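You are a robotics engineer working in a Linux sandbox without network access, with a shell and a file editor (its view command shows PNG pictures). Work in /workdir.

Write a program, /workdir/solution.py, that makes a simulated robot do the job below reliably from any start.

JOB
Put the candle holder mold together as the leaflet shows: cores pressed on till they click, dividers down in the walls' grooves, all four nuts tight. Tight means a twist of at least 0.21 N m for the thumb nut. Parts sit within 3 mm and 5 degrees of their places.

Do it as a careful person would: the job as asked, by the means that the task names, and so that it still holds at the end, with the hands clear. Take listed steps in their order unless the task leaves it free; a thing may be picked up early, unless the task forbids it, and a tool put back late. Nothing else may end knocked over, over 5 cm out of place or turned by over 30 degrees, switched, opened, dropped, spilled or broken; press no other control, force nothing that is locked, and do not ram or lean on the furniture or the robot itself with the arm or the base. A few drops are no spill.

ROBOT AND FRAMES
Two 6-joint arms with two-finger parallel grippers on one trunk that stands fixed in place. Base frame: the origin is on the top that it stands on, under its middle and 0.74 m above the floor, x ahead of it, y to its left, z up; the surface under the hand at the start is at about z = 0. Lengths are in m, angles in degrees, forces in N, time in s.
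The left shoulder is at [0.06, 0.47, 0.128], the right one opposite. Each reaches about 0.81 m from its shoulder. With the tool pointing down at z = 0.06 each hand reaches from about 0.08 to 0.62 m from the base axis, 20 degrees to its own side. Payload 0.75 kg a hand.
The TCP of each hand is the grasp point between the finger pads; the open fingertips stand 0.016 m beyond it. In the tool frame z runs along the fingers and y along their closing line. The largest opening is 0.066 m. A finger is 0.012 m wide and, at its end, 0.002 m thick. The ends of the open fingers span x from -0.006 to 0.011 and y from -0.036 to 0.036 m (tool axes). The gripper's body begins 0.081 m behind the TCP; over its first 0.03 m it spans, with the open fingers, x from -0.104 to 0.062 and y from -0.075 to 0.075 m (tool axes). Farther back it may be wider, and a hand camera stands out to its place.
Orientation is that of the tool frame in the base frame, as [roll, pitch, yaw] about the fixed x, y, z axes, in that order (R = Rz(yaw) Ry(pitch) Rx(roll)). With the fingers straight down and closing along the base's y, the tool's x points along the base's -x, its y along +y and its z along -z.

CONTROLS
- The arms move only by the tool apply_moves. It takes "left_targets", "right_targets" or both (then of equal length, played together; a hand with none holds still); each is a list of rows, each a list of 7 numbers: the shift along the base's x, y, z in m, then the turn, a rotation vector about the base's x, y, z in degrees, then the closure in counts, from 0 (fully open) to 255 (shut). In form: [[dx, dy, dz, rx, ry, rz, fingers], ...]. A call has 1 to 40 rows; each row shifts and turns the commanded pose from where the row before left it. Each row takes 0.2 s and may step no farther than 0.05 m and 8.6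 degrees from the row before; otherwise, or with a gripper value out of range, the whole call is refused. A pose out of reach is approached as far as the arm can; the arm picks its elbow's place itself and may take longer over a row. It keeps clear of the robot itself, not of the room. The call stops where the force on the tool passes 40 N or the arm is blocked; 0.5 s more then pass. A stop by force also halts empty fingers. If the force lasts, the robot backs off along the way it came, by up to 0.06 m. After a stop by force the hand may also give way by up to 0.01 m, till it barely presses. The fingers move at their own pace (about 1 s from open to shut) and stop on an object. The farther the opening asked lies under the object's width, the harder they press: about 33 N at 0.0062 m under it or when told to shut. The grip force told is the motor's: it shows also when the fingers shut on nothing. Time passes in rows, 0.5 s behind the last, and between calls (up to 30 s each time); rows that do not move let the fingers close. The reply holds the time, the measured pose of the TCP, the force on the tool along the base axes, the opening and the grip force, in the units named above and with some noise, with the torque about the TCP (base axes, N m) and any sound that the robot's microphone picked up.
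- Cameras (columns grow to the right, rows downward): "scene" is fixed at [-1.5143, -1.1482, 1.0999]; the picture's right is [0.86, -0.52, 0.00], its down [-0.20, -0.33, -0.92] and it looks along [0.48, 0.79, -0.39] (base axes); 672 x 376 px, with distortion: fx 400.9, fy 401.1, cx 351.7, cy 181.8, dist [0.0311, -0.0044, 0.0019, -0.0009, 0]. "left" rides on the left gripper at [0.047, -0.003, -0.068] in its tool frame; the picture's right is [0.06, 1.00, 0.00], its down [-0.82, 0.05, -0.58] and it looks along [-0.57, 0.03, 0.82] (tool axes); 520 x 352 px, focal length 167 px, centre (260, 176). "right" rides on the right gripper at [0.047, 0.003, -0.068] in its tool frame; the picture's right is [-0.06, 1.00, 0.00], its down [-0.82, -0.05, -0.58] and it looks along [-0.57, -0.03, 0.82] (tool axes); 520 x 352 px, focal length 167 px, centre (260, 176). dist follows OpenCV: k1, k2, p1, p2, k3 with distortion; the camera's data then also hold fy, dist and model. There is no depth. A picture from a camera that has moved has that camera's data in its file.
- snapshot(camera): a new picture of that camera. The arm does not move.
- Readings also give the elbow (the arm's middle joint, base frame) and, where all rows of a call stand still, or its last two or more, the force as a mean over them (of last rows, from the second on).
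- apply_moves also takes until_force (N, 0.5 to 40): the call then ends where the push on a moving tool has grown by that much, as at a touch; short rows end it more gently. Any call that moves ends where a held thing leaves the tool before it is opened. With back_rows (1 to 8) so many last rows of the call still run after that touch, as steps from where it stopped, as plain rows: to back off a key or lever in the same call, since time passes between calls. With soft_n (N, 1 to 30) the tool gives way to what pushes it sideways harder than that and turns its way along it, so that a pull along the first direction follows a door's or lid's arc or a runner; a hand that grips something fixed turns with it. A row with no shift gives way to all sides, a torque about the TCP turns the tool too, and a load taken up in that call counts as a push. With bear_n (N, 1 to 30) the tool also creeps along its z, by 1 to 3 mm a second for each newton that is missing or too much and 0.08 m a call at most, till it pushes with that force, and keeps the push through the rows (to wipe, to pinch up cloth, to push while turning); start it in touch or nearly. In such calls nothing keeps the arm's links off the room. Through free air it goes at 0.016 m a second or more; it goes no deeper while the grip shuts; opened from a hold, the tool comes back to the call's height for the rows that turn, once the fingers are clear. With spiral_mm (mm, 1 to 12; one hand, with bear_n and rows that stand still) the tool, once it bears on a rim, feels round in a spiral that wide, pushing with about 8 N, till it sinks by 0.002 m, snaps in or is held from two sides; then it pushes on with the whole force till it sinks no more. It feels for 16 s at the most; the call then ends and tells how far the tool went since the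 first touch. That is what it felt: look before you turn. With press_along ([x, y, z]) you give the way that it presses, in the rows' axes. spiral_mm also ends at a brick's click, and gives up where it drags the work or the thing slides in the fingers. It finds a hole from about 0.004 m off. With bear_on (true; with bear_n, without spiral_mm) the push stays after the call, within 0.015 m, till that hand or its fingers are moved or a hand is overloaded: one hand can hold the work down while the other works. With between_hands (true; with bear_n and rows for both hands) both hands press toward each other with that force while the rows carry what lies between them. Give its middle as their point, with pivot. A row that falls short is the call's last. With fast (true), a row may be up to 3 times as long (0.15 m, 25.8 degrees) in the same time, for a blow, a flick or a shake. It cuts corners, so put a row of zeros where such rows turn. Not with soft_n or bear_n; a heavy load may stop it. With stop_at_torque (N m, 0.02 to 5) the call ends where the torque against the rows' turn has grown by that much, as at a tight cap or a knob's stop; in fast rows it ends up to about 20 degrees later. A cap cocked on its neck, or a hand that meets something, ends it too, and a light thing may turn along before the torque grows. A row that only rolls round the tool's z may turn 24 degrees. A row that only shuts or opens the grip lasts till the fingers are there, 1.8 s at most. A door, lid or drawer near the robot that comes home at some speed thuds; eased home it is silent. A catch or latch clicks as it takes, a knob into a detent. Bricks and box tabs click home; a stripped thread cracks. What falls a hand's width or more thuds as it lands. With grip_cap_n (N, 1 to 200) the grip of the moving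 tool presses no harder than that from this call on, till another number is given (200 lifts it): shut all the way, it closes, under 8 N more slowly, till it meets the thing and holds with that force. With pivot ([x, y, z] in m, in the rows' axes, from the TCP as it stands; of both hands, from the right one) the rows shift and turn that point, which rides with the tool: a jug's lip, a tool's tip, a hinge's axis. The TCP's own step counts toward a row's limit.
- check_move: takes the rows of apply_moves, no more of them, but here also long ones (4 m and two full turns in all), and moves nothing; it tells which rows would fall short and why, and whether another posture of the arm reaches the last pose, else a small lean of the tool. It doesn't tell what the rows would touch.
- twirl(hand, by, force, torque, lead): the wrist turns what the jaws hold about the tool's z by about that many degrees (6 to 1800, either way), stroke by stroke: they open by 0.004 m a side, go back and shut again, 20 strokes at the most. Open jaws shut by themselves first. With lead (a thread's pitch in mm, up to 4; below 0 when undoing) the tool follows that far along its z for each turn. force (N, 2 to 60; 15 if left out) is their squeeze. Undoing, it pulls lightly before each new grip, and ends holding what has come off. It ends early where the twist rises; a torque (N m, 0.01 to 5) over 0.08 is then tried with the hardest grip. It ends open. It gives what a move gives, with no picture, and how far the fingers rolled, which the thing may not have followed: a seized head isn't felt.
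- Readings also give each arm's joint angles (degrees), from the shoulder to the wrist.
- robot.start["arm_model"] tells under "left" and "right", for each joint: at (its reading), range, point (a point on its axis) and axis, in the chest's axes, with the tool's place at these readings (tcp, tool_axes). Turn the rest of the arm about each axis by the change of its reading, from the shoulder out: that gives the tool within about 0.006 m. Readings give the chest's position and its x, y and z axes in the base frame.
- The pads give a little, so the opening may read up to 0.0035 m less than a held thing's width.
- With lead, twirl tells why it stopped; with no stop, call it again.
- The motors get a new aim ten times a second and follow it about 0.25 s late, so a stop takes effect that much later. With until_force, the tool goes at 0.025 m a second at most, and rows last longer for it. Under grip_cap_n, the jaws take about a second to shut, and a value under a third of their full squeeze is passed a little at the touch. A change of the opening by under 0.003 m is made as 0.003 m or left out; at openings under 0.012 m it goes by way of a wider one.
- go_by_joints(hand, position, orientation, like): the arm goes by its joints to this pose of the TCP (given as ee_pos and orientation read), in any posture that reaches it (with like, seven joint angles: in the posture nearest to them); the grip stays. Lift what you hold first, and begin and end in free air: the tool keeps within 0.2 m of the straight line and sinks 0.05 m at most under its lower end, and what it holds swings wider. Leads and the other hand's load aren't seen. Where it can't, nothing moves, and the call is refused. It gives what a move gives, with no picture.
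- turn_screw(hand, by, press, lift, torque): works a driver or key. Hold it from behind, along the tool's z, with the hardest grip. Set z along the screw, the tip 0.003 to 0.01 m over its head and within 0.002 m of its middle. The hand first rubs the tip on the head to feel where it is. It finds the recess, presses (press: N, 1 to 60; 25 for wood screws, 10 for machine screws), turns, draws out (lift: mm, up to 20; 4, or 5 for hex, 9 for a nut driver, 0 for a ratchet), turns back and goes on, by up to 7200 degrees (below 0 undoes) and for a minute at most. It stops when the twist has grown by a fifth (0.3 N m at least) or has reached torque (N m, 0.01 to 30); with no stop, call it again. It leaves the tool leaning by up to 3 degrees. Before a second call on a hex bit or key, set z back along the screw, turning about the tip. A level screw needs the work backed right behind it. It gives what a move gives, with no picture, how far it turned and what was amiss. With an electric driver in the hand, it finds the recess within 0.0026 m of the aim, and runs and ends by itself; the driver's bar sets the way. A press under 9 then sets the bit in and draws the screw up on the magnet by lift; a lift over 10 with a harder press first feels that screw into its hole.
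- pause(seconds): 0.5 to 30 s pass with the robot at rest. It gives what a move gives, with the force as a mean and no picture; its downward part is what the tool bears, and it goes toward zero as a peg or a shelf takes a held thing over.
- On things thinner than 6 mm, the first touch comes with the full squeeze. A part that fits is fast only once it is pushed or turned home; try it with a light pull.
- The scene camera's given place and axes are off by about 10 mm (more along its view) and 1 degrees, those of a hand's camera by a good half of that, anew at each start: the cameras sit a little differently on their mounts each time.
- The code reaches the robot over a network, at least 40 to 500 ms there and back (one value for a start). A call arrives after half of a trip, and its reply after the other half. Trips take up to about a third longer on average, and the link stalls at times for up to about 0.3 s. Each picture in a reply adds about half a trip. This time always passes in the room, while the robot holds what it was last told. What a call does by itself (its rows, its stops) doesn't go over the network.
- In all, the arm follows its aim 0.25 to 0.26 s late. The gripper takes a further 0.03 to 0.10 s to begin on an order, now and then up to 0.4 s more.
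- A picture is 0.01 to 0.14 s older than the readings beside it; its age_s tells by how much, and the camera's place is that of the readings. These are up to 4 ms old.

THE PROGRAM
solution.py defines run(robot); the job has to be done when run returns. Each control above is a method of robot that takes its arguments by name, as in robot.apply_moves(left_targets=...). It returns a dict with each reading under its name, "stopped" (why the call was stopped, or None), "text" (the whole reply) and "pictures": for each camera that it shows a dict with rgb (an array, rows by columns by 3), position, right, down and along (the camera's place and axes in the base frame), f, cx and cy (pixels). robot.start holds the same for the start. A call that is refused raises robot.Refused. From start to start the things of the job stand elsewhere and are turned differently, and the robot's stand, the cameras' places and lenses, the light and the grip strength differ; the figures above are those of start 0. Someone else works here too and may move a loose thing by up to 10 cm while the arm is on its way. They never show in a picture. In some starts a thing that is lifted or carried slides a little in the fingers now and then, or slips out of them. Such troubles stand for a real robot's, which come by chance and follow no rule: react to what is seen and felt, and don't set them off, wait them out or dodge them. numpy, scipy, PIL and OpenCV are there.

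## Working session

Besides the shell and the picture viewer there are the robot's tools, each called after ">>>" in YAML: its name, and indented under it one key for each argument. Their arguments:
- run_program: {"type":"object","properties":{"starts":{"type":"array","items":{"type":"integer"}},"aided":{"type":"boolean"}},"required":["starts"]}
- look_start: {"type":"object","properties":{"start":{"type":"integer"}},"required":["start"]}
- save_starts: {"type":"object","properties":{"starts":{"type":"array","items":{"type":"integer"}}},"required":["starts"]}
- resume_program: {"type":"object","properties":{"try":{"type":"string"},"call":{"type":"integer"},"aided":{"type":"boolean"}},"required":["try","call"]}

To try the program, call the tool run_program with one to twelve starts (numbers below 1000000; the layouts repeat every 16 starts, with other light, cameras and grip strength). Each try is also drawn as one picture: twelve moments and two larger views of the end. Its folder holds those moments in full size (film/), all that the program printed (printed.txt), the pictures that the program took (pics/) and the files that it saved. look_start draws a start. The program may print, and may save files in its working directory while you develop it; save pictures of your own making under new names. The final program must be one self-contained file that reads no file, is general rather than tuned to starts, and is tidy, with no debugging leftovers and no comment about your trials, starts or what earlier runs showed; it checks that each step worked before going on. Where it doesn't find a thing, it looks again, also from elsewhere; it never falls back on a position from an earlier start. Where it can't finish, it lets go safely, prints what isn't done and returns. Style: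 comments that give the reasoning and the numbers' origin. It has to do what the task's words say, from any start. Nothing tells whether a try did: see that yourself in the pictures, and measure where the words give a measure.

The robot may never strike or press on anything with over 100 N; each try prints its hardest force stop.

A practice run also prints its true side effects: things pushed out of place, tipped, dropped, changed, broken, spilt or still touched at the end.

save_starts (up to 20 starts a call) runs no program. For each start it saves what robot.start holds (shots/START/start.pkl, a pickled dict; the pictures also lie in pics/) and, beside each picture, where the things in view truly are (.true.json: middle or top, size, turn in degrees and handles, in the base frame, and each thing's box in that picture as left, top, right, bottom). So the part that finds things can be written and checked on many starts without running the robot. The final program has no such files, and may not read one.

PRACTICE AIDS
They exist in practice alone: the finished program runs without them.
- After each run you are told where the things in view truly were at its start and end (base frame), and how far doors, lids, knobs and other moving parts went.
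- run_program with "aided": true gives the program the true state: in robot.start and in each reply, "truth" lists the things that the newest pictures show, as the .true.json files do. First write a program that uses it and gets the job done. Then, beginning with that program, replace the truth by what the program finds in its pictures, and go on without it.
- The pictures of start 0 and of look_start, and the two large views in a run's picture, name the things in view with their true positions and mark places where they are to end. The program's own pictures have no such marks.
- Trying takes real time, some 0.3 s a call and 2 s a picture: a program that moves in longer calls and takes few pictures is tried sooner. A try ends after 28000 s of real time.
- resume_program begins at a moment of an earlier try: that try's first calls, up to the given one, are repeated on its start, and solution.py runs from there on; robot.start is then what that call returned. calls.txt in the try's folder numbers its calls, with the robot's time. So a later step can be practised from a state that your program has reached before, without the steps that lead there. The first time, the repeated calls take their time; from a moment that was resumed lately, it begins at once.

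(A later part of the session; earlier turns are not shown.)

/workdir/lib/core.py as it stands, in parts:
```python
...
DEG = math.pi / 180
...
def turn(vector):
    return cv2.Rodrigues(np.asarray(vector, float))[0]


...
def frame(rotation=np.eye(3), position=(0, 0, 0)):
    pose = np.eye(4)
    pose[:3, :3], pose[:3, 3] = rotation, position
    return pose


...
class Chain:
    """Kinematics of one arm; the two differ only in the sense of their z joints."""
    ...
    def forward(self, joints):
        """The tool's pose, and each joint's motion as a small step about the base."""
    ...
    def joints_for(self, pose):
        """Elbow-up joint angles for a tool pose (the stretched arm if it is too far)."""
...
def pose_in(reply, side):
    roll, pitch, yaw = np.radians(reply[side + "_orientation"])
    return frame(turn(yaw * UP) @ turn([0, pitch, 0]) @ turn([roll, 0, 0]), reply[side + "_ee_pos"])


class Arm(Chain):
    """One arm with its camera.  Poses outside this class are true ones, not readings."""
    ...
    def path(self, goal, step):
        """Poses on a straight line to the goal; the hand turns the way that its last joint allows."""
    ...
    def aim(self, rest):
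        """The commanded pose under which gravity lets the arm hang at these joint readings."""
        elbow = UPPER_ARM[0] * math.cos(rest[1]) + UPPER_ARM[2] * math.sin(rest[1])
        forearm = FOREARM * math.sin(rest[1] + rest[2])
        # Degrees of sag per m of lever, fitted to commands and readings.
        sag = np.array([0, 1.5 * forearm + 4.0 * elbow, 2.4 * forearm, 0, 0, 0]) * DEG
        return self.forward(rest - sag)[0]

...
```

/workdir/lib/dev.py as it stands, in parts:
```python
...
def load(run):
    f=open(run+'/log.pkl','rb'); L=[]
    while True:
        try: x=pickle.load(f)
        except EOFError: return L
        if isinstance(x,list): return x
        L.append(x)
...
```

>>> resume_program:
  try: "008_start8"
  call: 46
  aided: true

```text
start 8: the program ran to its end; ended at 677 s after 162 calls; force stops 0; side effects: none; picture: runs/012_start8/film.png
truly, at the start (base frame, m): mold base plate middle [0.19, 0.069, 0.038], turned -90.0 degrees; grooved mold wall middle [0.458, 0.238, 0.02], turned 0.0 degrees; grooved mold wall middle [0.251, 0.317, 0.02], turned -166.0 degrees; mold divider middle [0.221, -0.205, 0.026], turned -90.0 degrees; mold divider middle [0.257, -0.205, 0.026], turned -90.0 degrees; mold divider middle [0.293, -0.205, 0.026], turned -90.0 degrees; mold divider middle [0.329, -0.205, 0.026], turned -90.0 degrees; round mold core middle [0.376, -0.015, 0.009], turned -74.0 degrees; round mold core middle [0.145, -0.174, 0.009], turned 143.0 degrees; round mold core middle [0.378, 0.052, 0.009], turned -79.0 degrees; thumb nut middle [0.36, -0.116, 0.007], turned 68.0 degrees; thumb nut middle [0.384, -0.253, 0.007], turned -163.0 degrees; thumb nut middle [0.325, -0.296, 0.007], turned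 44.0 degrees; thumb nut middle [0.401, -0.171, 0.007], turned -120.0 degrees; leaflet middle [0.569, -0.021, 0.133], turned -94.0 degrees; large mixing cup middle [0.57, -0.44, 0.054], turned 131.0 degrees
truly, at the end (base frame, m): mold base plate middle [0.19, 0.069, 0.038], turned -90.0 degrees; grooved mold wall middle [0.458, 0.238, 0.02], turned 0.0 degrees; grooved mold wall middle [0.251, 0.317, 0.02], turned -166.0 degrees; mold divider middle [0.221, -0.205, 0.026], turned -90.0 degrees; mold divider middle [0.257, -0.205, 0.026], turned -90.0 degrees; mold divider middle [0.293, -0.205, 0.026], turned -90.0 degrees; mold divider middle [0.329, -0.205, 0.026], turned -90.0 degrees; round mold core middle [0.19, 0.069, 0.026], turned -74.0 degrees; round mold core middle [0.19, 0.0, 0.026], turned 143.0 degrees; round mold core middle [0.19, 0.138, 0.026], turned -83.0 degrees; thumb nut middle [0.36, -0.116, 0.007], turned 68.0 degrees; thumb nut middle [0.384, -0.253, 0.007], turned -163.0 degrees; thumb nut middle [0.325, -0.296, 0.007], turned 44.0 degrees; thumb nut middle [0.401, -0.171, 0.007], turned -120.0 degrees; poured mosaic piece middle [0.21, 0.504, 0.008], turned -120.0 degrees; poured mosaic piece middle [0.316, 0.506, 0.008], turned -75.0 degrees
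```

```bash
cd /workdir && cut -c1-170 runs/012_start8/log.txt
```

```text
[1] above tcp [379.71  47.66  68.51] err [-0.55  1.21 -3.51] [0.04 0.18 0.01] F [ 0.2 -0.5  0. ] op 66.0 0.1 t 93.0
[2] locate core [ 0.21  0.36 -0.1 ] [-0.03 -0.04  0.  ] 46 55 sd [0.1  0.09 0.24]
[3] lower tcp [379.74  47.98  43.74] err [-0.34  1.23 -3.84] [-0.03  0.29  0.07] F [-0.5 -0.1  0.3] op 66.0 0.0 t 94.6
[4] at tcp [378.86  48.49  23.68] err [ 0.54  0.72 -3.78] [-0.2   0.09  0.18] F [-0.8  0.8  0.5] op 66.0 0.0 t 96.7
[5]  again tcp [378.36  49.18  21.57] err [ 1.04  0.03 -1.68] [-0.19 -0.1  -0.12] F [-1.2  2.8 -0.3] op 66.0 0.1 t 98.2
[6]    ease [-1.28  2.2  -3.68] 7.0 pull [-0.23  0.52 -0.39] got [-0.34  0.71 -1.42] bias [ 0.05 -0.09  0.12]
[7]    ease [-1.08  1.71 -2.87] 7.0 pull [-0.19  0.52  0.39] got [-0.08  0.2   0.19] bias [0.   0.06 0.22]
[8]    ease [-0.37  0.32 -0.57] 7.0 pull [-0.11  0.52  0.39] got [-0.17  0.53  0.56] bias [0.03 0.06 0.13]
[8]  eased True tcp [379.78  48.89  20.47] err [-0.37  0.32 -0.57] [-0.09 -0.01  0.09] F [-0.2  1.2  0.1] op 66.0 0.0 t 118.6
[9] shut tcp [379.27  49.39  19.96] err [ 0.13 -0.18 -0.07] [-0.09 -0.11  0.09] F [-0.8  0.9  1. ] op 38.9 32.8 t 120.3
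[10] lifted tcp [379.11  48.45  67.41] err [0.3  0.77 2.48] [-0.06 -0.11 -0.09] F [ 2.1 -1.4  0.1] op 38.9 32.6 t 122.5
[11] inhand core [-0.4   0.5  -0.44] [-0.14 -1.12 -0.01] 29 41 sd [0.12 0.12 0.15 0.48 0.51 0.99]
[11]    truth core [0.378, 0.053, 0.057] -79.0 0 [0.048, 0.066]
[13] over 0.06 tcp [192.84 134.76  95.54] err [-0.21 -0.01  0.42] [-0.   -0.01  0.15] F [-0.2 -0.2  0.3] op 38.9 32.9 t 128.2
[14] inhand core [-0.09  0.08  0.14] [0.03 0.18 0.  ] 32 41 sd [0.11 0.11 0.15 0.51 0.4  0.99]
[14] locate plate [0.32 0.06 0.15] [-0.05 -0.01  0.04] 62 65 sd [0.09 0.06 0.16]
[14]    truth core [0.191, 0.139, 0.086] -79.0 1 [0.076, 0.096]
[15] over 0.018 tcp [193.54 133.66  54.71] err [-1.02  1.34 -0.71] [-0.02 -0.05  0.25] F [ 0.  -0.9  0. ] op 38.9 32.8 t 130.4
[16] inhand core [ 0.02 -0.13 -0.16] [-0.3   0.16 -0.  ] 38 41 sd [0.11 0.11 0.15 0.36 0.32 0.99]
[16] locate plate [ 0.14 -0.03  0.19] [-0.08 -0.04  0.06] 63 67 sd [0.08 0.07 0.1 ]
[16]    truth core [0.191, 0.137, 0.045] -79.0 1 [0.035, 0.055]
[17] hover 0 tcp [193.5  133.79  48.8 ] err [-1.13  1.34 -0.91] [-0.21  0.04  0.03] F [ 1.  -0.1  1.5] op 38.1 30.0 t 132.4
[18]    ease [-0.98  1.3  -0.9 ] 7.0 pull [ 0.23 -0.18  0.39] got [ 0.05 -0.08  0.05] bias [ 0.07 -0.05  0.12]
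[19]    ease [-0.86  1.24 -0.81] 7.0 pull [ 0.23 -0.1   0.39] got [0.08 0.02 0.03] bias [ 0.14 -0.11  0.23]
[20]    ease [-0.69  1.06 -0.8 ] 7.0 pull [ 0.23 -0.12  0.39] got [ 0.08 -0.13  0.09] bias [ 0.2  -0.1   0.35]
[21]    ease [-0.39  1.02 -0.56] 7.0 pull [0.22 0.01 0.39] got [0.24 0.15 0.03] bias [ 0.19 -0.17  0.47]
[22]    ease [ 0.22  0.52 -0.76] 6.534627012027545 pull [-0.02 -0.14  0.39] got [ 0.37 -0.67  0.31] bias [ 0.13 -0.02  0.51]
[23]    ease [ 0.48 -0.42 -0.67] 7.0 pull [-0.23  0.49  0.08] got [-0.1  -0.52  0.37] bias [0.06 0.14 0.39]
[24]    ease [ 0.36 -0.17 -0.79] 7.0 pull [-0.23  0.52 -0.29] got [-0.02  0.06 -0.09] bias [-0.01  0.3   0.29]
[25]    ease [-0.29  0.79 -0.51] 7.0 pull [-0.23  0.52 -0.2 ] got [-0.23  0.97 -0.47] bias [-0.01  0.14  0.41]
[26]    ease [-0.35  0.73 -0.39] 4.886945668842323 pull [-0.03 -0.03  0.39] got [-0.1   0.14  0.  ] bias [0.03 0.06 0.53]
[27]    ease [-0.26  0.59 -0.4 ] 4.882727197163559 pull [ 0.07 -0.17  0.39] got [ 0.04 -0.15  0.09] bias [0.04 0.05 0.64]
[27]  eased False tcp [192.67 134.51  48.28] err [-0.3   0.63 -0.39] [-0.01 -0.17  0.03] F [ 0.3 -1.3  4.4] op 38.1 30.3 t 195.8
[28] push 6 tcp [192.67 134.51  48.28] err [ -0.3    0.63 -11.89] [-0.01 -0.17  0.03] F [-0.2  2.6  7.6] op 38.1 30.1 t 197.3
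[29] push 9 tcp [192.67 134.51  48.28] err [ -0.3    0.63 -11.89] [-0.01 -0.17  0.03] F [ 0.2  2.6 10.3] op 38.1 30.3 t 198.9
[30] push 9 tcp [192.67 134.51  48.18] err [ -0.31   0.63 -11.79] [-0.01 -0.17  0.03] F [-0.3  2.6  9. ] op 38.1 29.9 t 200.5
[32] push 12 tcp [191.6  134.97  49.08] err [  0.76   0.17 -12.69] [ 0.08 -0.87  0.1 ] F [ 2.1 -1.6  1.8] op 38.1 30.4 t 203.4
[33] push 15 tcp [189.97 137.13  44.19] err [ 2.39 -1.99 -7.8 ] [ 0.28 -1.87  0.19] F [-1.5  2.3  9.3] op 38.1 29.5 t 205.0
[34]    < apply_moves None ['heard: snap']
[34] push 18 tcp [189.57 137.91  41.89] err [ 2.8  -2.78 -5.5 ] [ 0.39 -2.27  0.19] F [-1.1  1.8 16.8] op 38.1 30.3 t 206.7
[35] unloaded tcp [189.47 137.91  41.89] err [ 2.9  -2.78 -5.5 ] [ 0.39 -2.27  0.19] F [-1.  -0.5 -3.8] op 38.1 30.3 t 208.3
[36] inhand core [ 3.05 -3.08 -4.72] [-1.25 -1.13  0.  ] 34 40 sd [0.21 0.21 0.27 0.52 0.48 0.99]
[36]    truth core [0.19, 0.138, 0.026] -83.0 0 [0.017, 0.035]
[37] open tcp [188.95 137.51  42.29] err [ 1.04  0.32 -1.17] [ 0.32 -0.69  0.02] F [0.  1.7 0.6] op 56.099999999999994 0.0 t 209.6
[38] up tcp [188.49 137.41 101.48]  F [ 0.1  0.9 -0.6] op 56.099999999999994 0.1 t 211.4
[39] locate plate [-0.21  0.26 -0.47] [-0.09  0.01 -0.06] 93 97 sd [0.07 0.06 0.13]
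[39] locate core [-0.36 -0.23  1.13] [-0.08 -0.09 -0.  ] 49 55 sd [0.1  0.1  0.29]
[39]    truth core [0.19, 0.138, 0.026] -83.0 0 [0.017, 0.035]
[39]    truth plate [0.19, 0.069, 0.038] -90.0 0 [0.0, 0.075]
[40] above tcp [376.7  -19.9   66.62] err [-0.22  1.69 -1.62] [-0.11  0.39  0.13] F [ 2.7 -2.9  0.6] op 66.0 0.1 t 215.7
[41] locate core [ 0.12 -0.59 -0.24] [-0.04 -0.   -0.  ] 50 57 sd [0.08 0.09 0.24]
[42] lower tcp [377.82 -21.42  45.54] err [-0.93  2.76 -5.78] [-0.21  0.8   0.21] F [ 1.8 -1.6 -0.2] op 66.0 0.0 t 217.3
[43] at tcp [377.13 -18.86  24.91] err [-0.24  0.2  -5.15] [-0.01 -0.    0.22] F [-1.9  4.9 -0.7] op 66.0 0.0 t 219.3
[44]  again tcp [376.73 -18.36  20.01] err [ 0.15 -0.29 -0.25] [-0.01 -0.1   0.16] F [-3.3  3.2  0.5] op 66.0 0.1 t 220.7
[44]  eased True tcp [376.73 -18.36  20.01] err [ 0.15 -0.29 -0.25] [-0.01 -0.1   0.16] F [-3.3  3.2  0.5] op 66.0 0.1 t 220.7
[45] shut tcp [377.86 -20.55  22.64] err [-0.97  1.89 -2.88] [-0.21  0.5   0.16] F [ 0.5 -0.1 -0.2] op 38.800000000000004 32.8 t 222.3
[46] lifted tcp [376.83 -20.11  63.64] err [0.06 1.46 6.12] [-0.21  0.    0.01] F [ 2.9 -3.9  0.2] op 38.800000000000004 33.5 t 224.5
[47] inhand core [ 0.1   0.12 -2.92] [-0.35  1.08 -0.  ] 31 42 sd [0.1  0.12 0.15 0.35 0.57 0.99]
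[47]    truth core [0.376, -0.016, 0.051] -74.0 0 [0.042, 0.06]
[49] over 0.06 tcp [189.62  68.02  95.3 ] err [ 0.91 -1.32  2.73] [ 0.05 -0.58 -0.1 ] F [-0.3  1.3 -0.9] op 38.800000000000004 33.1 t 230.3
[50] inhand core [ 0.03 -0.01  0.02] [-0.45 -1.44  0.01] 37 41 sd [0.1  0.12 0.15 0.29 0.41 0.99]
[50] locate plate [ 0.05 -0.27 -0.06] [-0.01  0.03 -0.02] 59 63 sd [0.26 0.05 0.14]
[50]    truth core [0.189, 0.071, 0.084] -74.0 2 [0.074, 0.093]
[51] over 0.018 tcp [188.76  66.98  52.87] err [ 2.6  -0.09  3.07] [-0.01 -0.45  0.24] F [ 0.4 -0.8  0.2] op 38.800000000000004 32.9 t 232.7
[52] inhand core [-0.02 -0.04 -0.08] [-0.   -0.13 -0.  ] 41 42 sd [0.1  0.12 0.15 0.29 0.38 0.99]
[52] locate plate [-0.8   0.05  0.07] [-0.01 -0.    0.02] 55 56 sd [0.61 0.05 0.11]
[52]    truth core [0.187, 0.07, 0.041] -74.0 1 [0.032, 0.051]
[53] hover 2 tcp [192.65  65.69  46.27] err [0.7  0.48 3.32] [ 0.23 -0.21  0.17] F [-0.1 -1.5 -0.4] op 38.800000000000004 32.8 t 234.7
[54]  again tcp [193.15  66.08  46.28] err [0.21 0.09 3.31] [ 0.23 -0.31  0.07] F [ 0.3 -0.7 -0.9] op 38.800000000000004 33.4 t 236.1
[55]    ease [ 0.51 -0.71  4.2 ] 7.0 pull [-0.15 -0.52  0.28] got [0.05 0.33 0.2 ] bias [-0.07 -0.16  0.04]
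[56]    ease [ 0.74 -1.23  4.2 ] 7.0 pull [-0.2  -0.52  0.09] got [ 0.04 -0.34  0.23] bias [-0.14 -0.25 -0.03]
[57]    ease [ 0.46 -2.09  2.88] 7.0 pull [-0.23 -0.52 -0.14] got [-0.42 -1.52  0.44] bias [-0.07 -0.09 -0.14]
[58]    ease [-0.67  0.56  0.4 ] 7.0 pull [ 0.18 -0.52 -0.39] got [-0.17 -0.36 -0.93] bias [ 0.   -0.17 -0.03]
[59]    ease [-0.27  0.46  0.5 ] 7.0 pull [ 0.23 -0.52  0.35] got [ 0.26 -0.05  0.08] bias [-0.02 -0.33  0.09]
[60]    ease [0.25 0.19 0.59] 7.0 pull [ 0.09 -0.52  0.26] got [ 0.32 -0.17  0.16] bias [-0.09 -0.48  0.14]
[61]    ease [-0.59 -1.28 -0.11] 7.0 pull [-0.23 -0.52  0.1 ] got [-0.98 -1.24  0.54] bias [-0.02 -0.33  0.02]
[62]    ease [-1.4   1.08  0.88] 7.0 pull [ 0.23  0.52 -0.39] got [-0.    2.3  -1.13] bias [ 0.05 -0.48  0.14]
[63]    ease [-0.31 -0.99  1.19] 7.0 pull [ 0.23 -0.52  0.39] got [ 0.28 -1.12  0.92] bias [ 0.02 -0.33  0.02]
[64]    ease [-0.18  0.22  0.4 ] 7.0 pull [ 0.23 -0.48 -0.23] got [ 0.4  -0.   -0.37] bias [-0.04 -0.48  0.1 ]
[64]  eased False tcp [193.56  65.97  49.2 ] err [-0.2  0.2  0.4] [-0.08  0.   -0.03] F [ 0.2 -1.2 -0.8] op 38.800000000000004 33.0 t 303.9
[65] push 6 tcp [193.26  66.66  46.1 ] err [-1.91 -0.49 -8.01] [ 0.03 -0.3  -0.02] F [ 0.6 -0.2  6.9] op 38.800000000000004 32.7 t 305.4
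[66] push 9 tcp [193.37  66.65  46.01] err [-2.01 -0.48 -7.92] [-0.07 -0.3   0.08] F [-0.6  1.8 12.9] op 38.800000000000004 32.6 t 307.0
[67] push 9 tcp [193.37  66.65  46.01] err [-2.01 -0.48 -7.92] [-0.07 -0.3   0.08] F [ 0.2  2.2 14.3] op 38.800000000000004 32.8 t 308.6
[69] hover 1.3 tcp [191.42  67.67  48.07] err [ 1.23 -1.51  1.52] [ 0.13 -0.31  0.07] F [-1.   1.7  0.5] op 38.800000000000004 33.0 t 311.5
[70]  again tcp [192.35  66.17  48.89] err [ 0.3  -0.01  0.7 ] [-0.07 -0.   -0.03] F [ 0.2  0.5 -0.3] op 38.800000000000004 32.6 t 312.9
[71]    ease [ 0.46 -0.41  0.59] 7.0 pull [-0.23 -0.52  0.03] got [-0.   -0.35  0.19] bias [-0.07 -0.08 -0.08]
[72]    ease [-0.48 -0.18  0.5 ] 7.0 pull [-0.23 -0.17 -0.16] got [-0.63  0.22 -0.2 ] bias [ 0.   -0.24 -0.06]
[73]    ease [-0.01 -0.43 -0.02] 7.0 pull [ 0.23 -0.39  0.04] got [ 0.28 -0.65  0.21] bias [-0.03 -0.11 -0.15]
[74]    ease [-0.14  0.66  2.48] 3.4346417141132966 pull [ 0.22  0.52 -0.35] got [ 0.35  5.47 -1.41] bias [-0.09 -0.27 -0.03]
[75]    ease [-0.03 -0.69  2.79] 7.0 pull [-0.06 -0.52  0.39] got [-0.25 -0.53  0.51] bias [-0.02 -0.27 -0.09]
[76]    ease [-0.09 -0.35  2.5 ] 7.0 pull [ 0.19 -0.52  0.02] got [ 0.04 -0.03 -0.11] bias [ 0.04 -0.42 -0.03]
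[77]    ease [ 0.68 -1.04  2.09] 7.0 pull [ 0.15 -0.52  0.13] got [ 0.39 -0.87  0.41] bias [-0.02 -0.27 -0.14]
[78]    ease [ 0.03 -0.59  0.9 ] 7.0 pull [-0.23 -0.52 -0.28] got [-0.37 -0.6  -0.14] bias [ 0.04 -0.22 -0.21]
[79]    ease [ 0.79  0.38 -0.03] 5.441749365068609 pull [ 0.16 -0.52 -0.18] got [ 1.02 -0.46 -0.24] bias [-0.02 -0.25 -0.18]
[80]    ease [ 0.23 -0.29 -0.53] 7.0 pull [-0.23 -0.05  0.05] got [-0.57 -0.69  0.24] bias [ 0.04 -0.1  -0.28]
[80]  eased False tcp [192.54  66.45  50.11] err [ 0.12 -0.28 -0.52] [-0.18 -0.21  0.16] F [-0.1  0.9  0.5] op 38.800000000000004 33.1 t 375.9
[81] push 6 tcp [191.85  68.03  45.61] err [-0.49 -1.87 -7.52] [-0.07 -0.6   0.17] F [-0.3  1.1  3. ] op 38.800000000000004 32.4 t 377.4
[82] push 9 tcp [191.71  67.11  39.94] err [-0.35 -0.95 -1.85] [-0.16 -0.8   0.3 ] F [ 0.2 -4.6  1.4] op 38.800000000000004 32.6 t 379.0
[83] push 9 tcp [191.62  67.12  38.94] err [-0.27 -0.96 -0.85] [-0.16 -0.7   0.31] F [-0.7 -0.5  9.6] op 38.800000000000004 32.7 t 380.6
[84] push 12 tcp [191.72  67.12  38.64] err [-0.37 -0.96 -0.55] [-0.16 -0.7   0.31] F [-0.1 -0.5 15.8] op 38.800000000000004 32.7 t 382.1
[85]    < apply_moves None ['heard: snap']
[85] push 15 tcp [191.63  67.02  37.65] err [-0.27 -0.85  0.44] [-0.16 -0.8   0.31] F [-0.4  0.5 19.1] op 38.800000000000004 31.9 t 383.7
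[86] unloaded tcp [191.53  67.02  37.65] err [-0.17 -0.85  0.44] [-0.15 -0.79  0.21] F [0.2 0.1 4.1] op 38.800000000000004 32.6 t 385.3
[87] inhand core [-0.08  0.19  0.58] [-0.77 -0.12  0.  ] 34 35 sd [0.14 0.22 0.23 0.44 0.46 0.99]
[87]    truth core [0.19, 0.07, 0.026] -74.0 0 [0.017, 0.035]
[88] open tcp [191.64  66.62  37.55] err [ 0.09 -0.81 -0.07] [-0.17  0.08 -0.06] F [ 0.1 -0.6  0.3] op 55.800000000000004 0.1 t 386.8
[89] up tcp [189.86  69.08  92.16]  F [-1.   1.1 -1.1] op 55.800000000000004 0.0 t 388.6
[90] locate plate [ 1.02  0.1  -0.07] [-0.02  0.03 -0.01] 82 85 sd [0.19 0.05 0.11]
[90] locate core [0.14 0.75 1.23] [-0.14 -0.03 -0.  ] 49 57 sd [0.08 0.1  0.27]
[90]    truth core [0.19, 0.07, 0.026] -74.0 0 [0.017, 0.035]
[90]    truth plate [0.19, 0.07, 0.038] -90.0 0 [0.0, 0.075]
[92] above tcp [ 144.66 -169.85   66.46] err [ 0.68 -1.84 -1.46] [-0.09  0.13  0.08] F [-0.2 -0.8  0.1] op 66.0 0.1 t 397.8
[93] locate core [-0.71 -0.55  0.77] [ 0.07 -0.06  0.  ] 45 55 sd [0.1  0.09 0.27]
[94] lower tcp [ 144.16 -171.17   42.53] err [ 0.72 -1.29 -1.76] [-0.02  0.04  0.12] F [0.1 0.2 0.1] op 66.0 0.1 t 399.4
[95] at tcp [ 145.38 -170.68   21.98] err [-0.5  -1.77 -1.21] [-0.06  0.15  0.17] F [0.4 0.4 0.4] op 66.0 0.1 t 401.4
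[96]    ease [-0.71 -2.07 -1.  ] 7.0 pull [-0.01  0.19  0.39] got [-0.12  0.45 -0.16] bias [ 0.06 -0.13  0.12]
[97]    ease [ 0.29 -2.18 -1.11] 7.0 pull [ 0.12 -0.26  0.39] got [ 1.04 -0.22  0.08] bias [-0.01 -0.14  0.23]
[98]    ease [-0.2  -0.26 -0.1 ] 7.0 pull [-0.23 -0.04  0.39] got [-1.04  0.04  0.52] bias [ 0.06 -0.18  0.17]
[98]  eased True tcp [ 145.08 -172.19   20.87] err [-0.2  -0.26 -0.1 ] [-0.18  0.24  0.16] F [0.2 1.4 0.3] op 66.0 0.0 t 421.9
[99] shut tcp [ 144.35 -173.67   21.1 ] err [ 0.53  1.22 -0.33] [-0.03 -0.25  0.07] F [-1.3  0.7 -0.6] op 38.3 33.0 t 423.6
[100] lifted tcp [ 145.84 -169.82   72.34] err [-0.95 -2.64 -1.57] [-0.    0.43 -0.11] F [ 0.3  1.2 -0.7] op 38.3 33.2 t 425.8
[101] inhand core [ 0.93  0.91 -1.95] [ 0.26 -1.1   0.  ] 28 40 sd [0.13 0.13 0.19 0.76 1.04 0.99]
[101]    truth core [0.146, -0.171, 0.061] 143.0 0 [0.051, 0.07]
[103] over 0.06 tcp [190.34   2.44  99.95] err [ 0.13 -1.36 -3.08] [-0.07  0.52 -0.08] F [ 0.3 -0.3  0.4] op 38.3 32.8 t 431.5
[104] inhand core [-0.02 -0.09  0.11] [0.63 0.71 0.  ] 23 40 sd [0.15 0.13 0.23 0.77 0.86 0.99]
[104] locate plate [ 0.07 -0.07  0.76] [ 0.02 -0.1  -0.02] 76 79 sd [0.07 0.08 0.13]
[104]    truth core [0.19, 0.002, 0.088] 143.0 0 [0.079, 0.097]
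[105] over 0.018 tcp [190.09   2.28  59.89] err [ 0.45 -1.2  -4.38] [-0.04  0.35 -0.03] F [-0.7 -1.5  0.1] op 38.3 32.7 t 433.7
[106] inhand core [-0.05 -0.05  0.09] [0.41 0.27 0.  ] 33 40 sd [0.12 0.12 0.19 0.44 0.44 0.99]
[106] locate plate [0.04 0.06 0.17] [ 0.05 -0.07  0.04] 68 72 sd [0.07 0.08 0.1 ]
[106]    truth core [0.19, 0.001, 0.048] 143.0 0 [0.039, 0.057]
[107] hover -2.6 tcp [188.2    1.54  53.28] err [-0.37 -0.29 -4.28] [-0.05  0.39  0.03] F [-1.1 -2.1 -0.6] op 38.3 33.3 t 435.8
[108]  again tcp [188.51   2.33  50.68] err [-0.68 -1.08 -1.68] [-0.15  0.29  0.13] F [-0.5 -0.3 -0.5] op 38.3 33.0 t 437.2
[109]    ease [-0.24 -1.18 -1.28] 7.0 pull [0.23 0.38 0.39] got [0.35 0.21 0.02] bias [-0.06  0.09  0.12]
[110]    ease [ 0.15  0.15 -1.01] 7.0 pull [-0.05  0.17  0.39] got [ 0.02 -0.66  0.61] bias [-0.1   0.24  0.01]
[111]    ease [-1.26 -1.93 -1.38] 7.0 pull [-0.07  0.52 -0.18] got [-0.55  1.19 -1.06] bias [-0.03  0.09  0.12]
[112]    ease [-0.51 -2.61 -2.08] 7.0 pull [ 0.23 -0.37  0.39] got [ 0.6  -0.22 -0.15] bias [-0.1   0.01  0.24]
[113]    ease [-1.97 -1.86 -2.07] 7.0 pull [-0.13 -0.16  0.39] got [-1.07 -0.2   0.16] bias [-0.03  0.03  0.36]
[114]    ease [-0.81 -1.15 -0.59] 7.0 pull [0.23 0.04 0.39] got [0.62 0.44 0.32] bias [-0.1  -0.13  0.39]
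[115]    ease [-0.15  0.05 -0.81] 7.0 pull [ 0.23 -0.39  0.39] got [ 0.22 -0.97  0.63] bias [-0.09  0.03  0.27]
[116]    ease [-0.62 -1.73 -0.58] 7.0 pull [ 0.1   0.52 -0.08] got [ 0.01  1.3  -0.87] bias [-0.04 -0.13  0.39]
[117]    ease [-0.1   0.44 -0.8 ] 7.0 pull [ 0.1  -0.52  0.39] got [-0.05 -1.53  1.05] bias [0.02 0.03 0.27]
[118]    ease [ 0.67 -1.37 -0.97] 7.0 pull [ 0.14  0.52 -0.26] got [ 0.82  0.83 -0.7 ] bias [-0.04 -0.12  0.39]
[118]  eased False tcp [187.02   2.53  49.98] err [ 0.81 -1.27 -0.98] [-0.26  0.37  0.12] F [-0.4 -2.1  0. ] op 38.3 32.9 t 505.0
[119] push 6 tcp [186.93   3.43  49.38] err [  3.5   -2.17 -11.88] [-0.17  0.48  0.12] F [0.3 0.2 1.6] op 38.3 32.4 t 506.6
[120] push 9 tcp [186.92   2.52  45.99] err [ 3.51 -1.26 -8.49] [-0.15  0.28  0.22] F [ 1.1 -0.6  5.3] op 38.3 33.7 t 508.2
[121] push 9 tcp [186.92   2.52  45.99] err [ 3.51 -1.27 -8.49] [-0.14  0.18  0.12] F [-0.5 -2.2  5.4] op 38.3 32.9 t 509.7
[123] hover -1.7 tcp [189.91   2.94  52.98] err [-1.18 -1.69 -3.98] [0.03 0.6  0.13] F [ 0.2  0.9 -0.3] op 38.3 32.8 t 513.2
[124]  again tcp [188.6    1.85  52.3 ] err [ 0.13 -0.6  -3.29] [0.07 0.21 0.13] F [-0.8 -1.5  0.2] op 38.3 32.8 t 514.5
[125]    ease [-1.32 -2.17 -3.45] 7.0 pull [-0.2   0.52 -0.02] got [-0.68  1.   -0.82] bias [ 0.07 -0.16  0.12]
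[126]    ease [ 0.66 -1.69 -2.58] 7.0 pull [0.23 0.52 0.39] got [1.2  0.01 0.38] bias [0.   0.   0.12]
[127]    ease [ 0.29 -1.25 -2.19] 7.0 pull [-0.23  0.52  0.39] got [-0.32  0.08  0.11] bias [0.05 0.16 0.24]
[128]    ease [ 0.11 -0.61 -0.19] 7.0 pull [-0.23  0.52  0.32] got [-0.23  1.06  0.08] bias [0.05 0.   0.36]
[129]    ease [-0.02  1.   -0.  ] 5.447487855768528 pull [-0.23 -0.27  0.31] got [-0.47 -1.02  0.88] bias [0.11 0.16 0.24]
[130]    ease [ 2.16 -1.   -0.79] 7.0 pull [ 0.19  0.52 -0.39] got [ 1.77  0.26 -0.54] bias [0.05 0.29 0.32]
[131]    ease [ 2.13 -0.75 -0.31] 7.0 pull [-0.23  0.32  0.11] got [-0.06  0.2   0.06] bias [-0.02  0.34  0.34]
[132]    ease [ 1.36 -0.42 -0.01] 7.0 pull [-0.23  0.11  0.05] got [-0.56  0.13  0.03] bias [0.05 0.33 0.35]
[133]    ease [ 0.37 -0.61  0.  ] 7.0 pull [-0.23 -0.02  0.02] got [-0.61  0.28 -0.21] bias [0.11 0.18 0.47]
[134]    ease [ 0.92 -0.58  0.4 ] 7.0 pull [-0.23 -0.3   0.23] got [0.35 0.18 0.04] bias [0.05 0.03 0.56]
[134]  eased False tcp [187.8    1.84  48.6 ] err [ 0.93 -0.58  0.4 ] [-0.02 -0.    0.23] F [-0.3  1.8  0.5] op 38.3 33.2 t 580.9
[135] push 6 tcp [188.3    1.73  48.2 ] err [  2.13  -0.47 -10.69] [-0.13  0.09  0.23] F [1.  0.2 0.7] op 38.3 32.6 t 582.5
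[136] push 9 tcp [188.     1.02  45.81] err [ 2.44  0.23 -8.31] [-0.1  -0.21  0.23] F [ 0.2 -0.5  6.8] op 38.3 32.8 t 584.1
[137] push 9 tcp [188.     1.12  45.81] err [ 2.43  0.13 -8.3 ] [-0.2  -0.22  0.23] F [ 0.6 -1.4  5.4] op 38.3 32.9 t 585.7
[139] hover -1 tcp [189.6    2.14  51.78] err [-0.17 -0.88 -2.78] [-0.05  0.39  0.03] F [ 0.3 -0.1 -0.5] op 38.3 33.1 t 588.8
[140]  again tcp [190.09   1.33  51.28] err [-0.66 -0.08 -2.28] [-0.14  0.29  0.13] F [-0.9 -1.6 -0.1] op 38.3 33.3 t 590.2
[141]    ease [ 0.79 -1.43 -2.26] 7.0 pull [ 0.23  0.52 -0.05] got [ 1.23  0.51 -0.37] bias [-0.07  0.01  0.12]
[142]    ease [ 0.86  0.38 -0.09] 7.0 pull [-0.23  0.52  0.33] got [-0.27  0.46  0.61] bias [-0.05  0.04  0.  ]
[143]    ease [ 0.2   0.23 -2.59] 7.0 pull [-0.23  0.42 -0.28] got [-0.4  -1.6   0.09] bias [ 0.02  0.19 -0.12]
[144]    ease [-0.79 -4.53 -4.45] 7.0 pull [-0.09  0.52 -0.37] got [ 0.2   1.67 -2.07] bias [-0.05  0.04  0.  ]
[145]    ease [-1.13 -3.25 -3.55] 7.0 pull [-0.23  0.28  0.39] got [-0.44 -0.08  0.45] bias [ 0.02  0.19 -0.03]
[146]    ease [ 0.03 -1.95 -1.97] 7.0 pull [0.16 0.37 0.39] got [0.52 0.14 0.58] bias [-0.05  0.31 -0.12]
[147]    ease [-0.13 -1.46 -0.07] 7.0 pull [-0.23  0.24  0.39] got [-0.19  1.08  0.02] bias [-0.06  0.15 -0.01]
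[148]    ease [ 0.27  1.25 -0.91] 7.0 pull [-0.17 -0.52  0.39] got [-0.22 -2.27  1.33] bias [-0.04  0.31 -0.12]
[149]    ease [-0.41 -2.04 -2.68] 7.0 pull [ 0.05  0.52 -0.39] got [ 0.15  0.79 -1.38] bias [-0.09  0.17 -0.01]
[150]    ease [-0.2  -1.7  -1.48] 7.0 pull [-0.09  0.52  0.39] got [0.08 0.61 0.07] bias [-0.15  0.12  0.11]
[150]  eased False tcp [189.61   2.84  50.49] err [-0.18 -1.59 -1.49] [ 0.06  0.3  -0.07] F [ 0.5 -0.7  0. ] op 38.3 32.7 t 658.1
[151] push 6 tcp [190.01   2.63  49.89] err [  0.42  -1.38 -12.39] [ 0.05  0.4  -0.07] F [-0.1  0.9  0.6] op 38.3 33.1 t 659.6
[152] push 9 tcp [189.4    1.42  45.91] err [ 1.04 -0.17 -8.41] [-0.01 -0.1  -0.07] F [0.2 0.8 0.4] op 38.3 32.7 t 661.2
[153] push 9 tcp [190.59   1.    41.81] err [-0.16  0.25 -4.31] [-0.1  -0.21 -0.08] F [1.4 1.6 1.3] op 38.3 32.9 t 662.8
[154] push 12 tcp [190.4    1.09  38.92] err [ 0.03  0.16 -1.42] [-0.1  -0.31 -0.08] F [1.3 0.4 5.9] op 38.3 33.2 t 664.3
[155] push 15 tcp [190.5    1.19  38.82] err [-0.07  0.06 -1.31] [-0.11 -0.21 -0.09] F [-0.3 -1.4 14.6] op 38.3 32.8 t 665.9
[156]    < apply_moves None ['heard: snap']
[156] push 18 tcp [190.31   1.49  37.72] err [ 0.13 -0.24 -0.22] [-0.01 -0.2  -0.09] F [ 0.   0.5 17.8] op 38.3 32.9 t 667.5
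[157] unloaded tcp [190.5    1.39  37.82] err [-0.07 -0.14 -0.32] [-0.11 -0.21 -0.09] F [ 0.5 -2.4 -4.2] op 38.3 32.4 t 669.0
[158] inhand core [0.1  0.24 0.1 ] [ 0.74 -0.19  0.  ] 38 40 sd [0.14 0.12 0.19 0.41 0.43 0.99]
[158]    truth core [0.19, 0.0, 0.026] 143.0 0 [0.017, 0.035]
[159] open tcp [190.71   1.49  38.01] err [-0.31 -0.21 -0.63] [0.22 0.57 0.07] F [ 0.5 -1.7 -0.5] op 56.300000000000004 0.1 t 670.4
[160] up tcp [191.74   2.62  98.04]  F [ 1.   0.3 -1.4] op 56.300000000000004 0.0 t 672.2
[161] locate plate [ 0.04 -0.1  -0.05] [ 0.07  0.01 -0.08] 84 87 sd [0.07 0.08 0.12]
[161] locate core [0.33 0.11 1.53] [ 0.1  -0.11 -0.  ] 51 57 sd [0.1  0.09 0.31]
[161]    truth core [0.19, 0.0, 0.026] 143.0 0 [0.017, 0.035]
[161]    truth plate [0.19, 0.069, 0.038] -90.0 0 [0.0, 0.075]
```

```bash
cd /workdir && cat > tools/jt.py <<'E'
import sys; sys.path.insert(0,'/workdir/lib')
from core import *
import dev
run,h,a,b=sys.argv[1],sys.argv[2],int(sys.argv[3]),int(sys.argv[4])
L=dev.load(run); ch=Chain(h); last=None; cmd=None
for i,(n,kw,r) in enumerate(L):
    if 'left_ee_pos' not in r: continue
    q=ch.joints_for(pose_in(r,h))
    if cmd is None: cmd=Arm.aim(ch,q); last=q; lc=q
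    if h+'_targets' in kw:
        for row in kw[h+'_targets']: cmd=frame(turn(np.radians(row[3:6]))@cmd[:3,:3],cmd[:3,3]+row[:3])
        sag=ch.joints_for(Arm.aim(ch,q))-q; en=ch.joints_for(cmd)-sag
        T,S=ch.forward(q); F=np.array(r[h+'_force']); M=np.array(r[h+'_ft_torque'])+np.cross(T[:3,3],F); tau=S.T@np.r_[F,M]
        if a<=i<=b: print(f'{i:3d} {len(kw[h+"_targets"]):2d} slack0',(en-last)/DEG,'moved',(q-last)/DEG,'tau',-tau[[0,1,2,4]])
    last=q
E
python3 tools/jt.py runs/012_start8 right 92 157; python3 - <<'E'
import sys; sys.path.insert(0,'/workdir/lib')
import dev
L=dev.load('/workdir/runs/012_start8')
print(L[143][2]['text']); print(L[143][1]['right_targets'][:3])
E
```

```text
 92 19 slack0 [ 59.42  32.82   4.65  -1.04 -37.56  -6.15] moved [ 59.69  32.86   4.27  -1.16 -37.34  -5.89] tau [ 0.01  0.01 -0.25 -0.14]
 94  4 slack0 [-0.23  2.68  2.61  0.11 -5.17 -0.22] moved [-0.03  2.61  2.28  0.09 -4.81 -0.11] tau [0.   0.05 0.11 0.04]
 95  7 slack0 [-0.21  2.73  1.74  0.03 -4.44 -0.11] moved [-0.16  2.77  1.37 -0.07 -4.24 -0.16] tau [0.11 0.18 0.29 0.1 ]
 96 31 slack0 [-0.01  0.21  0.49  0.1  -0.2   0.05] moved [-0.01  0.03  0.01 -0.02 -0.14  0.11] tau [0.09 0.23 0.27 0.04]
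 97 31 slack0 [ 0.19 -0.4   0.6   0.12 -0.06 -0.05] moved [ 0.07 -0.11  0.13  0.24 -0.15  0.  ] tau [-0.08 -0.19  0.21  0.22]
 98 31 slack0 [-0.26 -0.18  0.72 -0.12  0.09 -0.06] moved [-0.   -0.05  0.32 -0.38 -0.13  0.06] tau [-0.08  0.25  0.64  0.29]
 99  1 slack0 [-0.25 -0.13  0.39  0.26  0.22 -0.12] moved [-0.06 -0.02 -0.02  0.24  0.53 -0.13] tau [-0.48 -0.14  0.01  0.08]
100  8 slack0 [-0.04 -6.03 -4.07  0.02  9.84  0.01] moved [-0.06 -5.98 -4.49 -0.02  9.78  0.14] tau [-0.01 -0.2   0.21  0.2 ]
102 14 slack0 [  0.34  28.61 -55.13   0.32  27.63   0.33] moved [  0.44  28.54 -55.91   0.04  28.1    0.23] tau [ 0.31 -0.43 -0.99 -0.62]
103  8 slack0 [-0.1   1.52  6.88  0.28 -7.96  0.07] moved [ 0.    1.25  6.56  0.17 -7.93  0.28] tau [ 0.15  0.19  0.06 -0.05]
105  7 slack0 [-0.13  2.56  4.64  0.18 -6.72 -0.24] moved [-0.01  2.2   4.2   0.1  -6.32 -0.07] tau [-0.11 -0.09 -0.48 -0.36]
107  7 slack0 [ 0.35  0.78  1.03 -0.33 -1.3   0.51] moved [ 0.35  0.25  0.89 -0.42 -1.07  0.51] tau [-0.27 -0.43 -0.82 -0.42]
108  4 slack0 [-0.    0.53  0.13  0.09 -0.22 -0.  ] moved [ 0.02  0.42 -0.2  -0.09 -0.11 -0.05] tau [-0.21 -0.25 -0.24 -0.06]
109 31 slack0 [ 0.25  0.46  0.58  0.18 -0.11  0.04] moved [ 0.02 -0.01  0.09  0.1  -0.1   0.08] tau [0.09 0.18 0.57 0.32]
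110 31 slack0 [-0.12  0.32  0.7   0.08 -0.01 -0.04] moved [-0.03  0.05 -0.02  0.08  0.37 -0.06] tau [ 0.56 -0.01 -0.1  -0.06]
111 31 slack0 [-0.17  0.86 -0.12 -0.   -0.38  0.02] moved [-0.03  0.22 -0.46 -0.16 -0.04 -0.07] tau [ 0.27 -0.07 -0.63 -0.46]
112 31 slack0 [ 0.22 -0.27  0.7   0.16 -0.35  0.09] moved [ 0.02 -0.06 -0.04  0.19 -0.03  0.06] tau [ 0.12 -0.41 -0.16  0.07]
113 31 slack0 [-0.23 -0.11  0.82 -0.03 -0.31  0.03] moved [-0.1  -0.04  0.07 -0.21  0.01  0.07] tau [-0.25 -0.19  0.07  0.15]
114 31 slack0 [ 0.22  0.13  0.94  0.18 -0.32 -0.04] moved [ 0.06 -0.03  0.35  0.12 -0.24  0.12] tau [-0.01  0.53  0.49  0.13]
115 31 slack0 [ 0.15 -0.5   0.97  0.06 -0.08 -0.16] moved [ 0.01 -0.05  0.05  0.06  0.3  -0.01] tau [-0.08 -0.11  0.35  0.29]
116 31 slack0 [ 0.02  0.65  0.27 -0.   -0.38 -0.15] moved [-0.   -0.01  0.06  0.01 -0.56  0.  ] tau [ 0.09  0.14 -0.04 -0.15]
117 31 slack0 [ 0.06 -0.64  0.97 -0.01  0.18 -0.15] moved [ 0.05 -0.12  0.17 -0.13  0.38 -0.01] tau [-0.13 -0.05  0.64  0.52]
118 31 slack0 [ 0.18  0.64  0.05  0.12 -0.2  -0.14] moved [ 0.22  0.01 -0.05 -0.18 -0.33  0.09] tau [ 0.06 -0.14 -0.62 -0.41]
119  5 slack0 [ 0.    0.88  0.58  0.01 -0.11  0.  ] moved [ 0.    0.13 -0.1   0.08 -0.14 -0.02] tau [0.12 0.77 0.5  0.02]
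120  5 slack0 [ 0.    1.3   0.82  0.01 -0.12  0.  ] moved [-0.04  0.2   0.34  0.04 -0.35 -0.15] tau [ 0.57  2.58  1.4  -0.07]
121  5 slack0 [ 0.    1.3   0.81  0.01 -0.13  0.  ] moved [-0.01  0.07 -0.12  0.02  0.15  0.08] tau [ 0.05  2.54  0.91 -0.38]
122  4 slack0 [-0.5  -0.55 -0.79  0.16  1.56 -0.43] moved [-0.47 -0.51 -1.08  0.1   1.46 -0.52] tau [ 0.23 -0.22 -0.01  0.05]
123  6 slack0 [ 0.16  0.31  0.99  0.07 -0.96  0.28] moved [ 0.09 -0.04  0.61  0.05 -0.89  0.09] tau [-0.05 -0.1   0.17  0.16]
124  4 slack0 [ 0.07  0.35  0.38  0.02 -0.07  0.2 ] moved [0.09 0.04 0.07 0.07 0.29 0.06] tau [-0.16  0.03 -0.39 -0.28]
125 31 slack0 [-0.22  0.61  0.08 -0.05 -0.36  0.14] moved [ 0.    0.07 -0.16 -0.28 -0.26  0.3 ] tau [ 0.47 -0.33 -0.63 -0.31]
126 31 slack0 [ 0.32  0.46  0.7   0.23 -0.09 -0.16] moved [ 0.14  0.08  0.04  0.16  0.16 -0.02] tau [0.23 0.32 0.44 0.23]
127 31 slack0 [-0.25  0.62  0.7   0.07 -0.25 -0.15] moved [-0.06  0.04  0.01  0.02  0.04 -0.07] tau [-0.04 -0.38 -0.64 -0.3 ]
128 31 slack0 [-0.2   0.77  0.73  0.05 -0.29 -0.08] moved [-0.05  0.1   0.23  0.02 -0.23 -0.05] tau [0.27 0.19 0.21 0.05]
129 24 slack0 [-0.2  -0.23  0.82  0.04 -0.06 -0.03] moved [ 0.01 -0.11  0.23 -0.17  0.11 -0.03] tau [0.09 0.   0.51 0.39]
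130 31 slack0 [ 0.32  0.77 -0.14  0.21 -0.17  0.  ] moved [ 0.28  0.05 -0.25  0.07 -0.01  0.26] tau [ 0.32 -0.12 -0.55 -0.36]
131 31 slack0 [-0.2   0.68  0.55  0.14 -0.16 -0.25] moved [-0.07  0.12 -0.11  0.14  0.17 -0.22] tau [ 0.28 -0.07 -0.01 -0.  ]
132 31 slack0 [-0.27  0.51  0.5  -0.   -0.32 -0.03] moved [-0.11  0.07 -0.06  0.02  0.09 -0.01] tau [-0.34  0.16 -0.31 -0.29]
133 31 slack0 [-0.2   0.36  0.48 -0.02 -0.41 -0.02] moved [-0.01  0.04 -0.06 -0.23 -0.04 -0.03] tau [-0.09  0.23  0.09 -0.04]
134 31 slack0 [-0.13 -0.1   0.84  0.21 -0.37  0.02] moved [-0.02 -0.11  0.26  0.19 -0.29 -0.08] tau [-0.34  0.37  0.63  0.32]
135  5 slack0 [ 0.    0.88  0.58  0.   -0.12  0.  ] moved [-0.01 -0.02  0.12 -0.12 -0.18  0.03] tau [0.46 0.36 0.31 0.07]
136  5 slack0 [ 0.    1.3   0.81  0.01 -0.14  0.  ] moved [-0.01  0.22  0.1   0.05 -0.03 -0.03] tau [ 0.2   3.26  1.74 -0.14]
137  5 slack0 [ 0.    1.3   0.81  0.01 -0.15  0.  ] moved [ 0.04  0.03 -0.05 -0.1   0.04  0.08] tau [ 0.45  2.61  1.21 -0.19]
138  4 slack0 [-0.34 -0.63 -0.69  0.19  1.14 -0.18] moved [-0.18 -0.54 -1.16 -0.08  1.21 -0.07] tau [ 0.2  -0.59 -0.02  0.26]
139  6 slack0 [-0.06  0.3   1.11  0.27 -1.1   0.  ] moved [-0.01 -0.02  0.93  0.18 -1.04  0.05] tau [ 0.16 -0.23 -0.13  0.01]
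140  4 slack0 [-0.04  0.32  0.18  0.09 -0.06 -0.04] moved [-0.05 -0.01  0.13 -0.09  0.   -0.12] tau [-0.2  -0.16 -0.54 -0.34]
141 31 slack0 [ 0.25  0.61  0.04  0.18 -0.06  0.08] moved [ 0.23  0.01 -0.02 -0.04 -0.18  0.35] tau [-0.19 -0.13  0.18  0.19]
142 31 slack0 [-0.32  0.62  0.62  0.22  0.12 -0.27] moved [-0.07  0.03  0.39  0.05 -0.13 -0.09] tau [0.37 0.24 0.42 0.22]
143 31 slack0 [-0.29  0.55 -0.25  0.16  0.24 -0.18] moved [-0.09  0.03 -0.56  0.04  0.72 -0.21] tau [-0.19 -0.36 -0.79 -0.45]
144 31 slack0 [-0.07  0.8  -0.47  0.12 -0.48  0.03] moved [-0.03  0.11 -0.57  0.15 -0.47  0.03] tau [ 0.1  -0.04 -0.28 -0.22]
145 31 slack0 [-0.29  0.39  0.58 -0.03 -0.    0.  ] moved [ 0.   -0.06  0.28 -0.19 -0.09  0.17] tau [-0.15  0.33  0.55  0.26]
146 31 slack0 [ 0.19  0.64  0.55  0.16  0.09 -0.17] moved [ 0.07  0.03  0.27  0.06 -0.01 -0.05] tau [0.03 0.16 0.4  0.26]
147 31 slack0 [-0.29  0.61  0.45  0.11  0.09 -0.12] moved [-0.08  0.04  0.32  0.1  -0.37 -0.01] tau [ 0.14 -0.35 -0.26 -0.04]
148 31 slack0 [-0.25 -0.37  0.57  0.01  0.47 -0.11] moved [-0.04 -0.13  0.06  0.01  0.68 -0.06] tau [-0.32 -0.67 -0.25  0.13]
149 31 slack0 [ 0.02  0.92 -0.51 -0.   -0.21 -0.06] moved [ 0.02  0.14 -0.61  0.01 -0.04  0.02] tau [ 0.7  -0.04 -0.6  -0.47]
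150 31 slack0 [-0.19  0.78  0.57 -0.01 -0.17 -0.07] moved [ 0.01  0.08  0.1   0.02 -0.08  0.  ] tau [ 0.35 -0.03 -0.15 -0.1 ]
151  5 slack0 [ 0.    0.88  0.58  0.   -0.11  0.  ] moved [-0.04 -0.04  0.2  -0.02 -0.25 -0.03] tau [-0.18  0.35  0.41  0.16]
152  5 slack0 [ 0.    1.31  0.82  0.   -0.12  0.  ] moved [ 0.04  0.37  0.17 -0.01 -0.03  0.04] tau [0.   0.21 0.31 0.11]
153  5 slack0 [ 0.    1.3   0.81  0.   -0.14  0.  ] moved [-0.11  0.35  0.22 -0.09 -0.46 -0.08] tau [0.46 0.93 1.08 0.51]
154  5 slack0 [ 0.    1.72  1.04  0.01 -0.17  0.  ] moved [ 0.02  0.28  0.09  0.02 -0.28  0.02] tau [0.53 3.1  2.   0.27]
155  5 slack0 [ 0.    2.13  1.27  0.01 -0.2   0.  ] moved [-0.   -0.03  0.08 -0.02 -0.15  0.01] tau [ 0.04  7.03  3.61 -0.32]
156  5 slack0 [ 0.    2.55  1.51  0.01 -0.21  0.  ] moved [-0.01  0.11  0.02  0.1  -0.15 -0.04] tau [-0.07  8.8   5.11  0.08]
157  5 slack0 [ 0.    0.05  0.09 -0.   -0.09  0.  ] moved [ 0.01 -0.   -0.01 -0.11  0.03  0.05] tau [ 0.57 -2.2  -1.78 -0.37]
time_s: 610.5
left_ee_pos: [0.242, 0.4279, 0.2362]
left_orientation: [177.4, -0.5, -180.0]
left_force: [0.0, 0.6, 0.5]
left_mean force: [-0.1, 0.03, -0.05]
left_ft_torque: [0.01, 0.03, -0.01]
left_gripper_width: 0.0558
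left_grasp_force: 0.1
left_joint angles: [15.7, -31.9, 0.0, 117.8, -2.4, 95.3, 15.4]
left_elbow: [-0.0442, 0.4989, 0.4139]
right_ee_pos: [0.1882, 0.0037, 0.0529]
right_orientation: [-179.0, 0.0, -114.5]
right_force: [-1.0, -2.1, -0.4]
right_mean force: [-0.69, -2.2, -0.46]
right_ft_torque: [-0.01, -0.05, -0.01]
right_gripper_width: 0.0383
right_grasp_force: 33.5
right_joint angles: [75.3, 31.7, 0.0, 77.6, -1.0, 70.9, 10.1]
right_elbow: [0.113, -0.268, 0.352]
right joints allow a turn about the tool's z of: [160.0, -180.0]
chest position: [-0.0001, -0.0001, 0.1281]
chest axes: [[1.0, 0.0, 0.0], [0.0, 1.0, 0.0], [0.0, 0.0, 1.0]]
[[0.0010551688388967806, 0.0023308283336224127, 0.002813130313576856, 0.5085798300017931, -0.13555239178400913, -0.04861376116702671, 255], [0.0, 0.0, 0.0, 0.0, 0.0, 0.0, 255], [0.0, 0.0, 0.0, 0.0, 0.0, 0.0, 255]]
```

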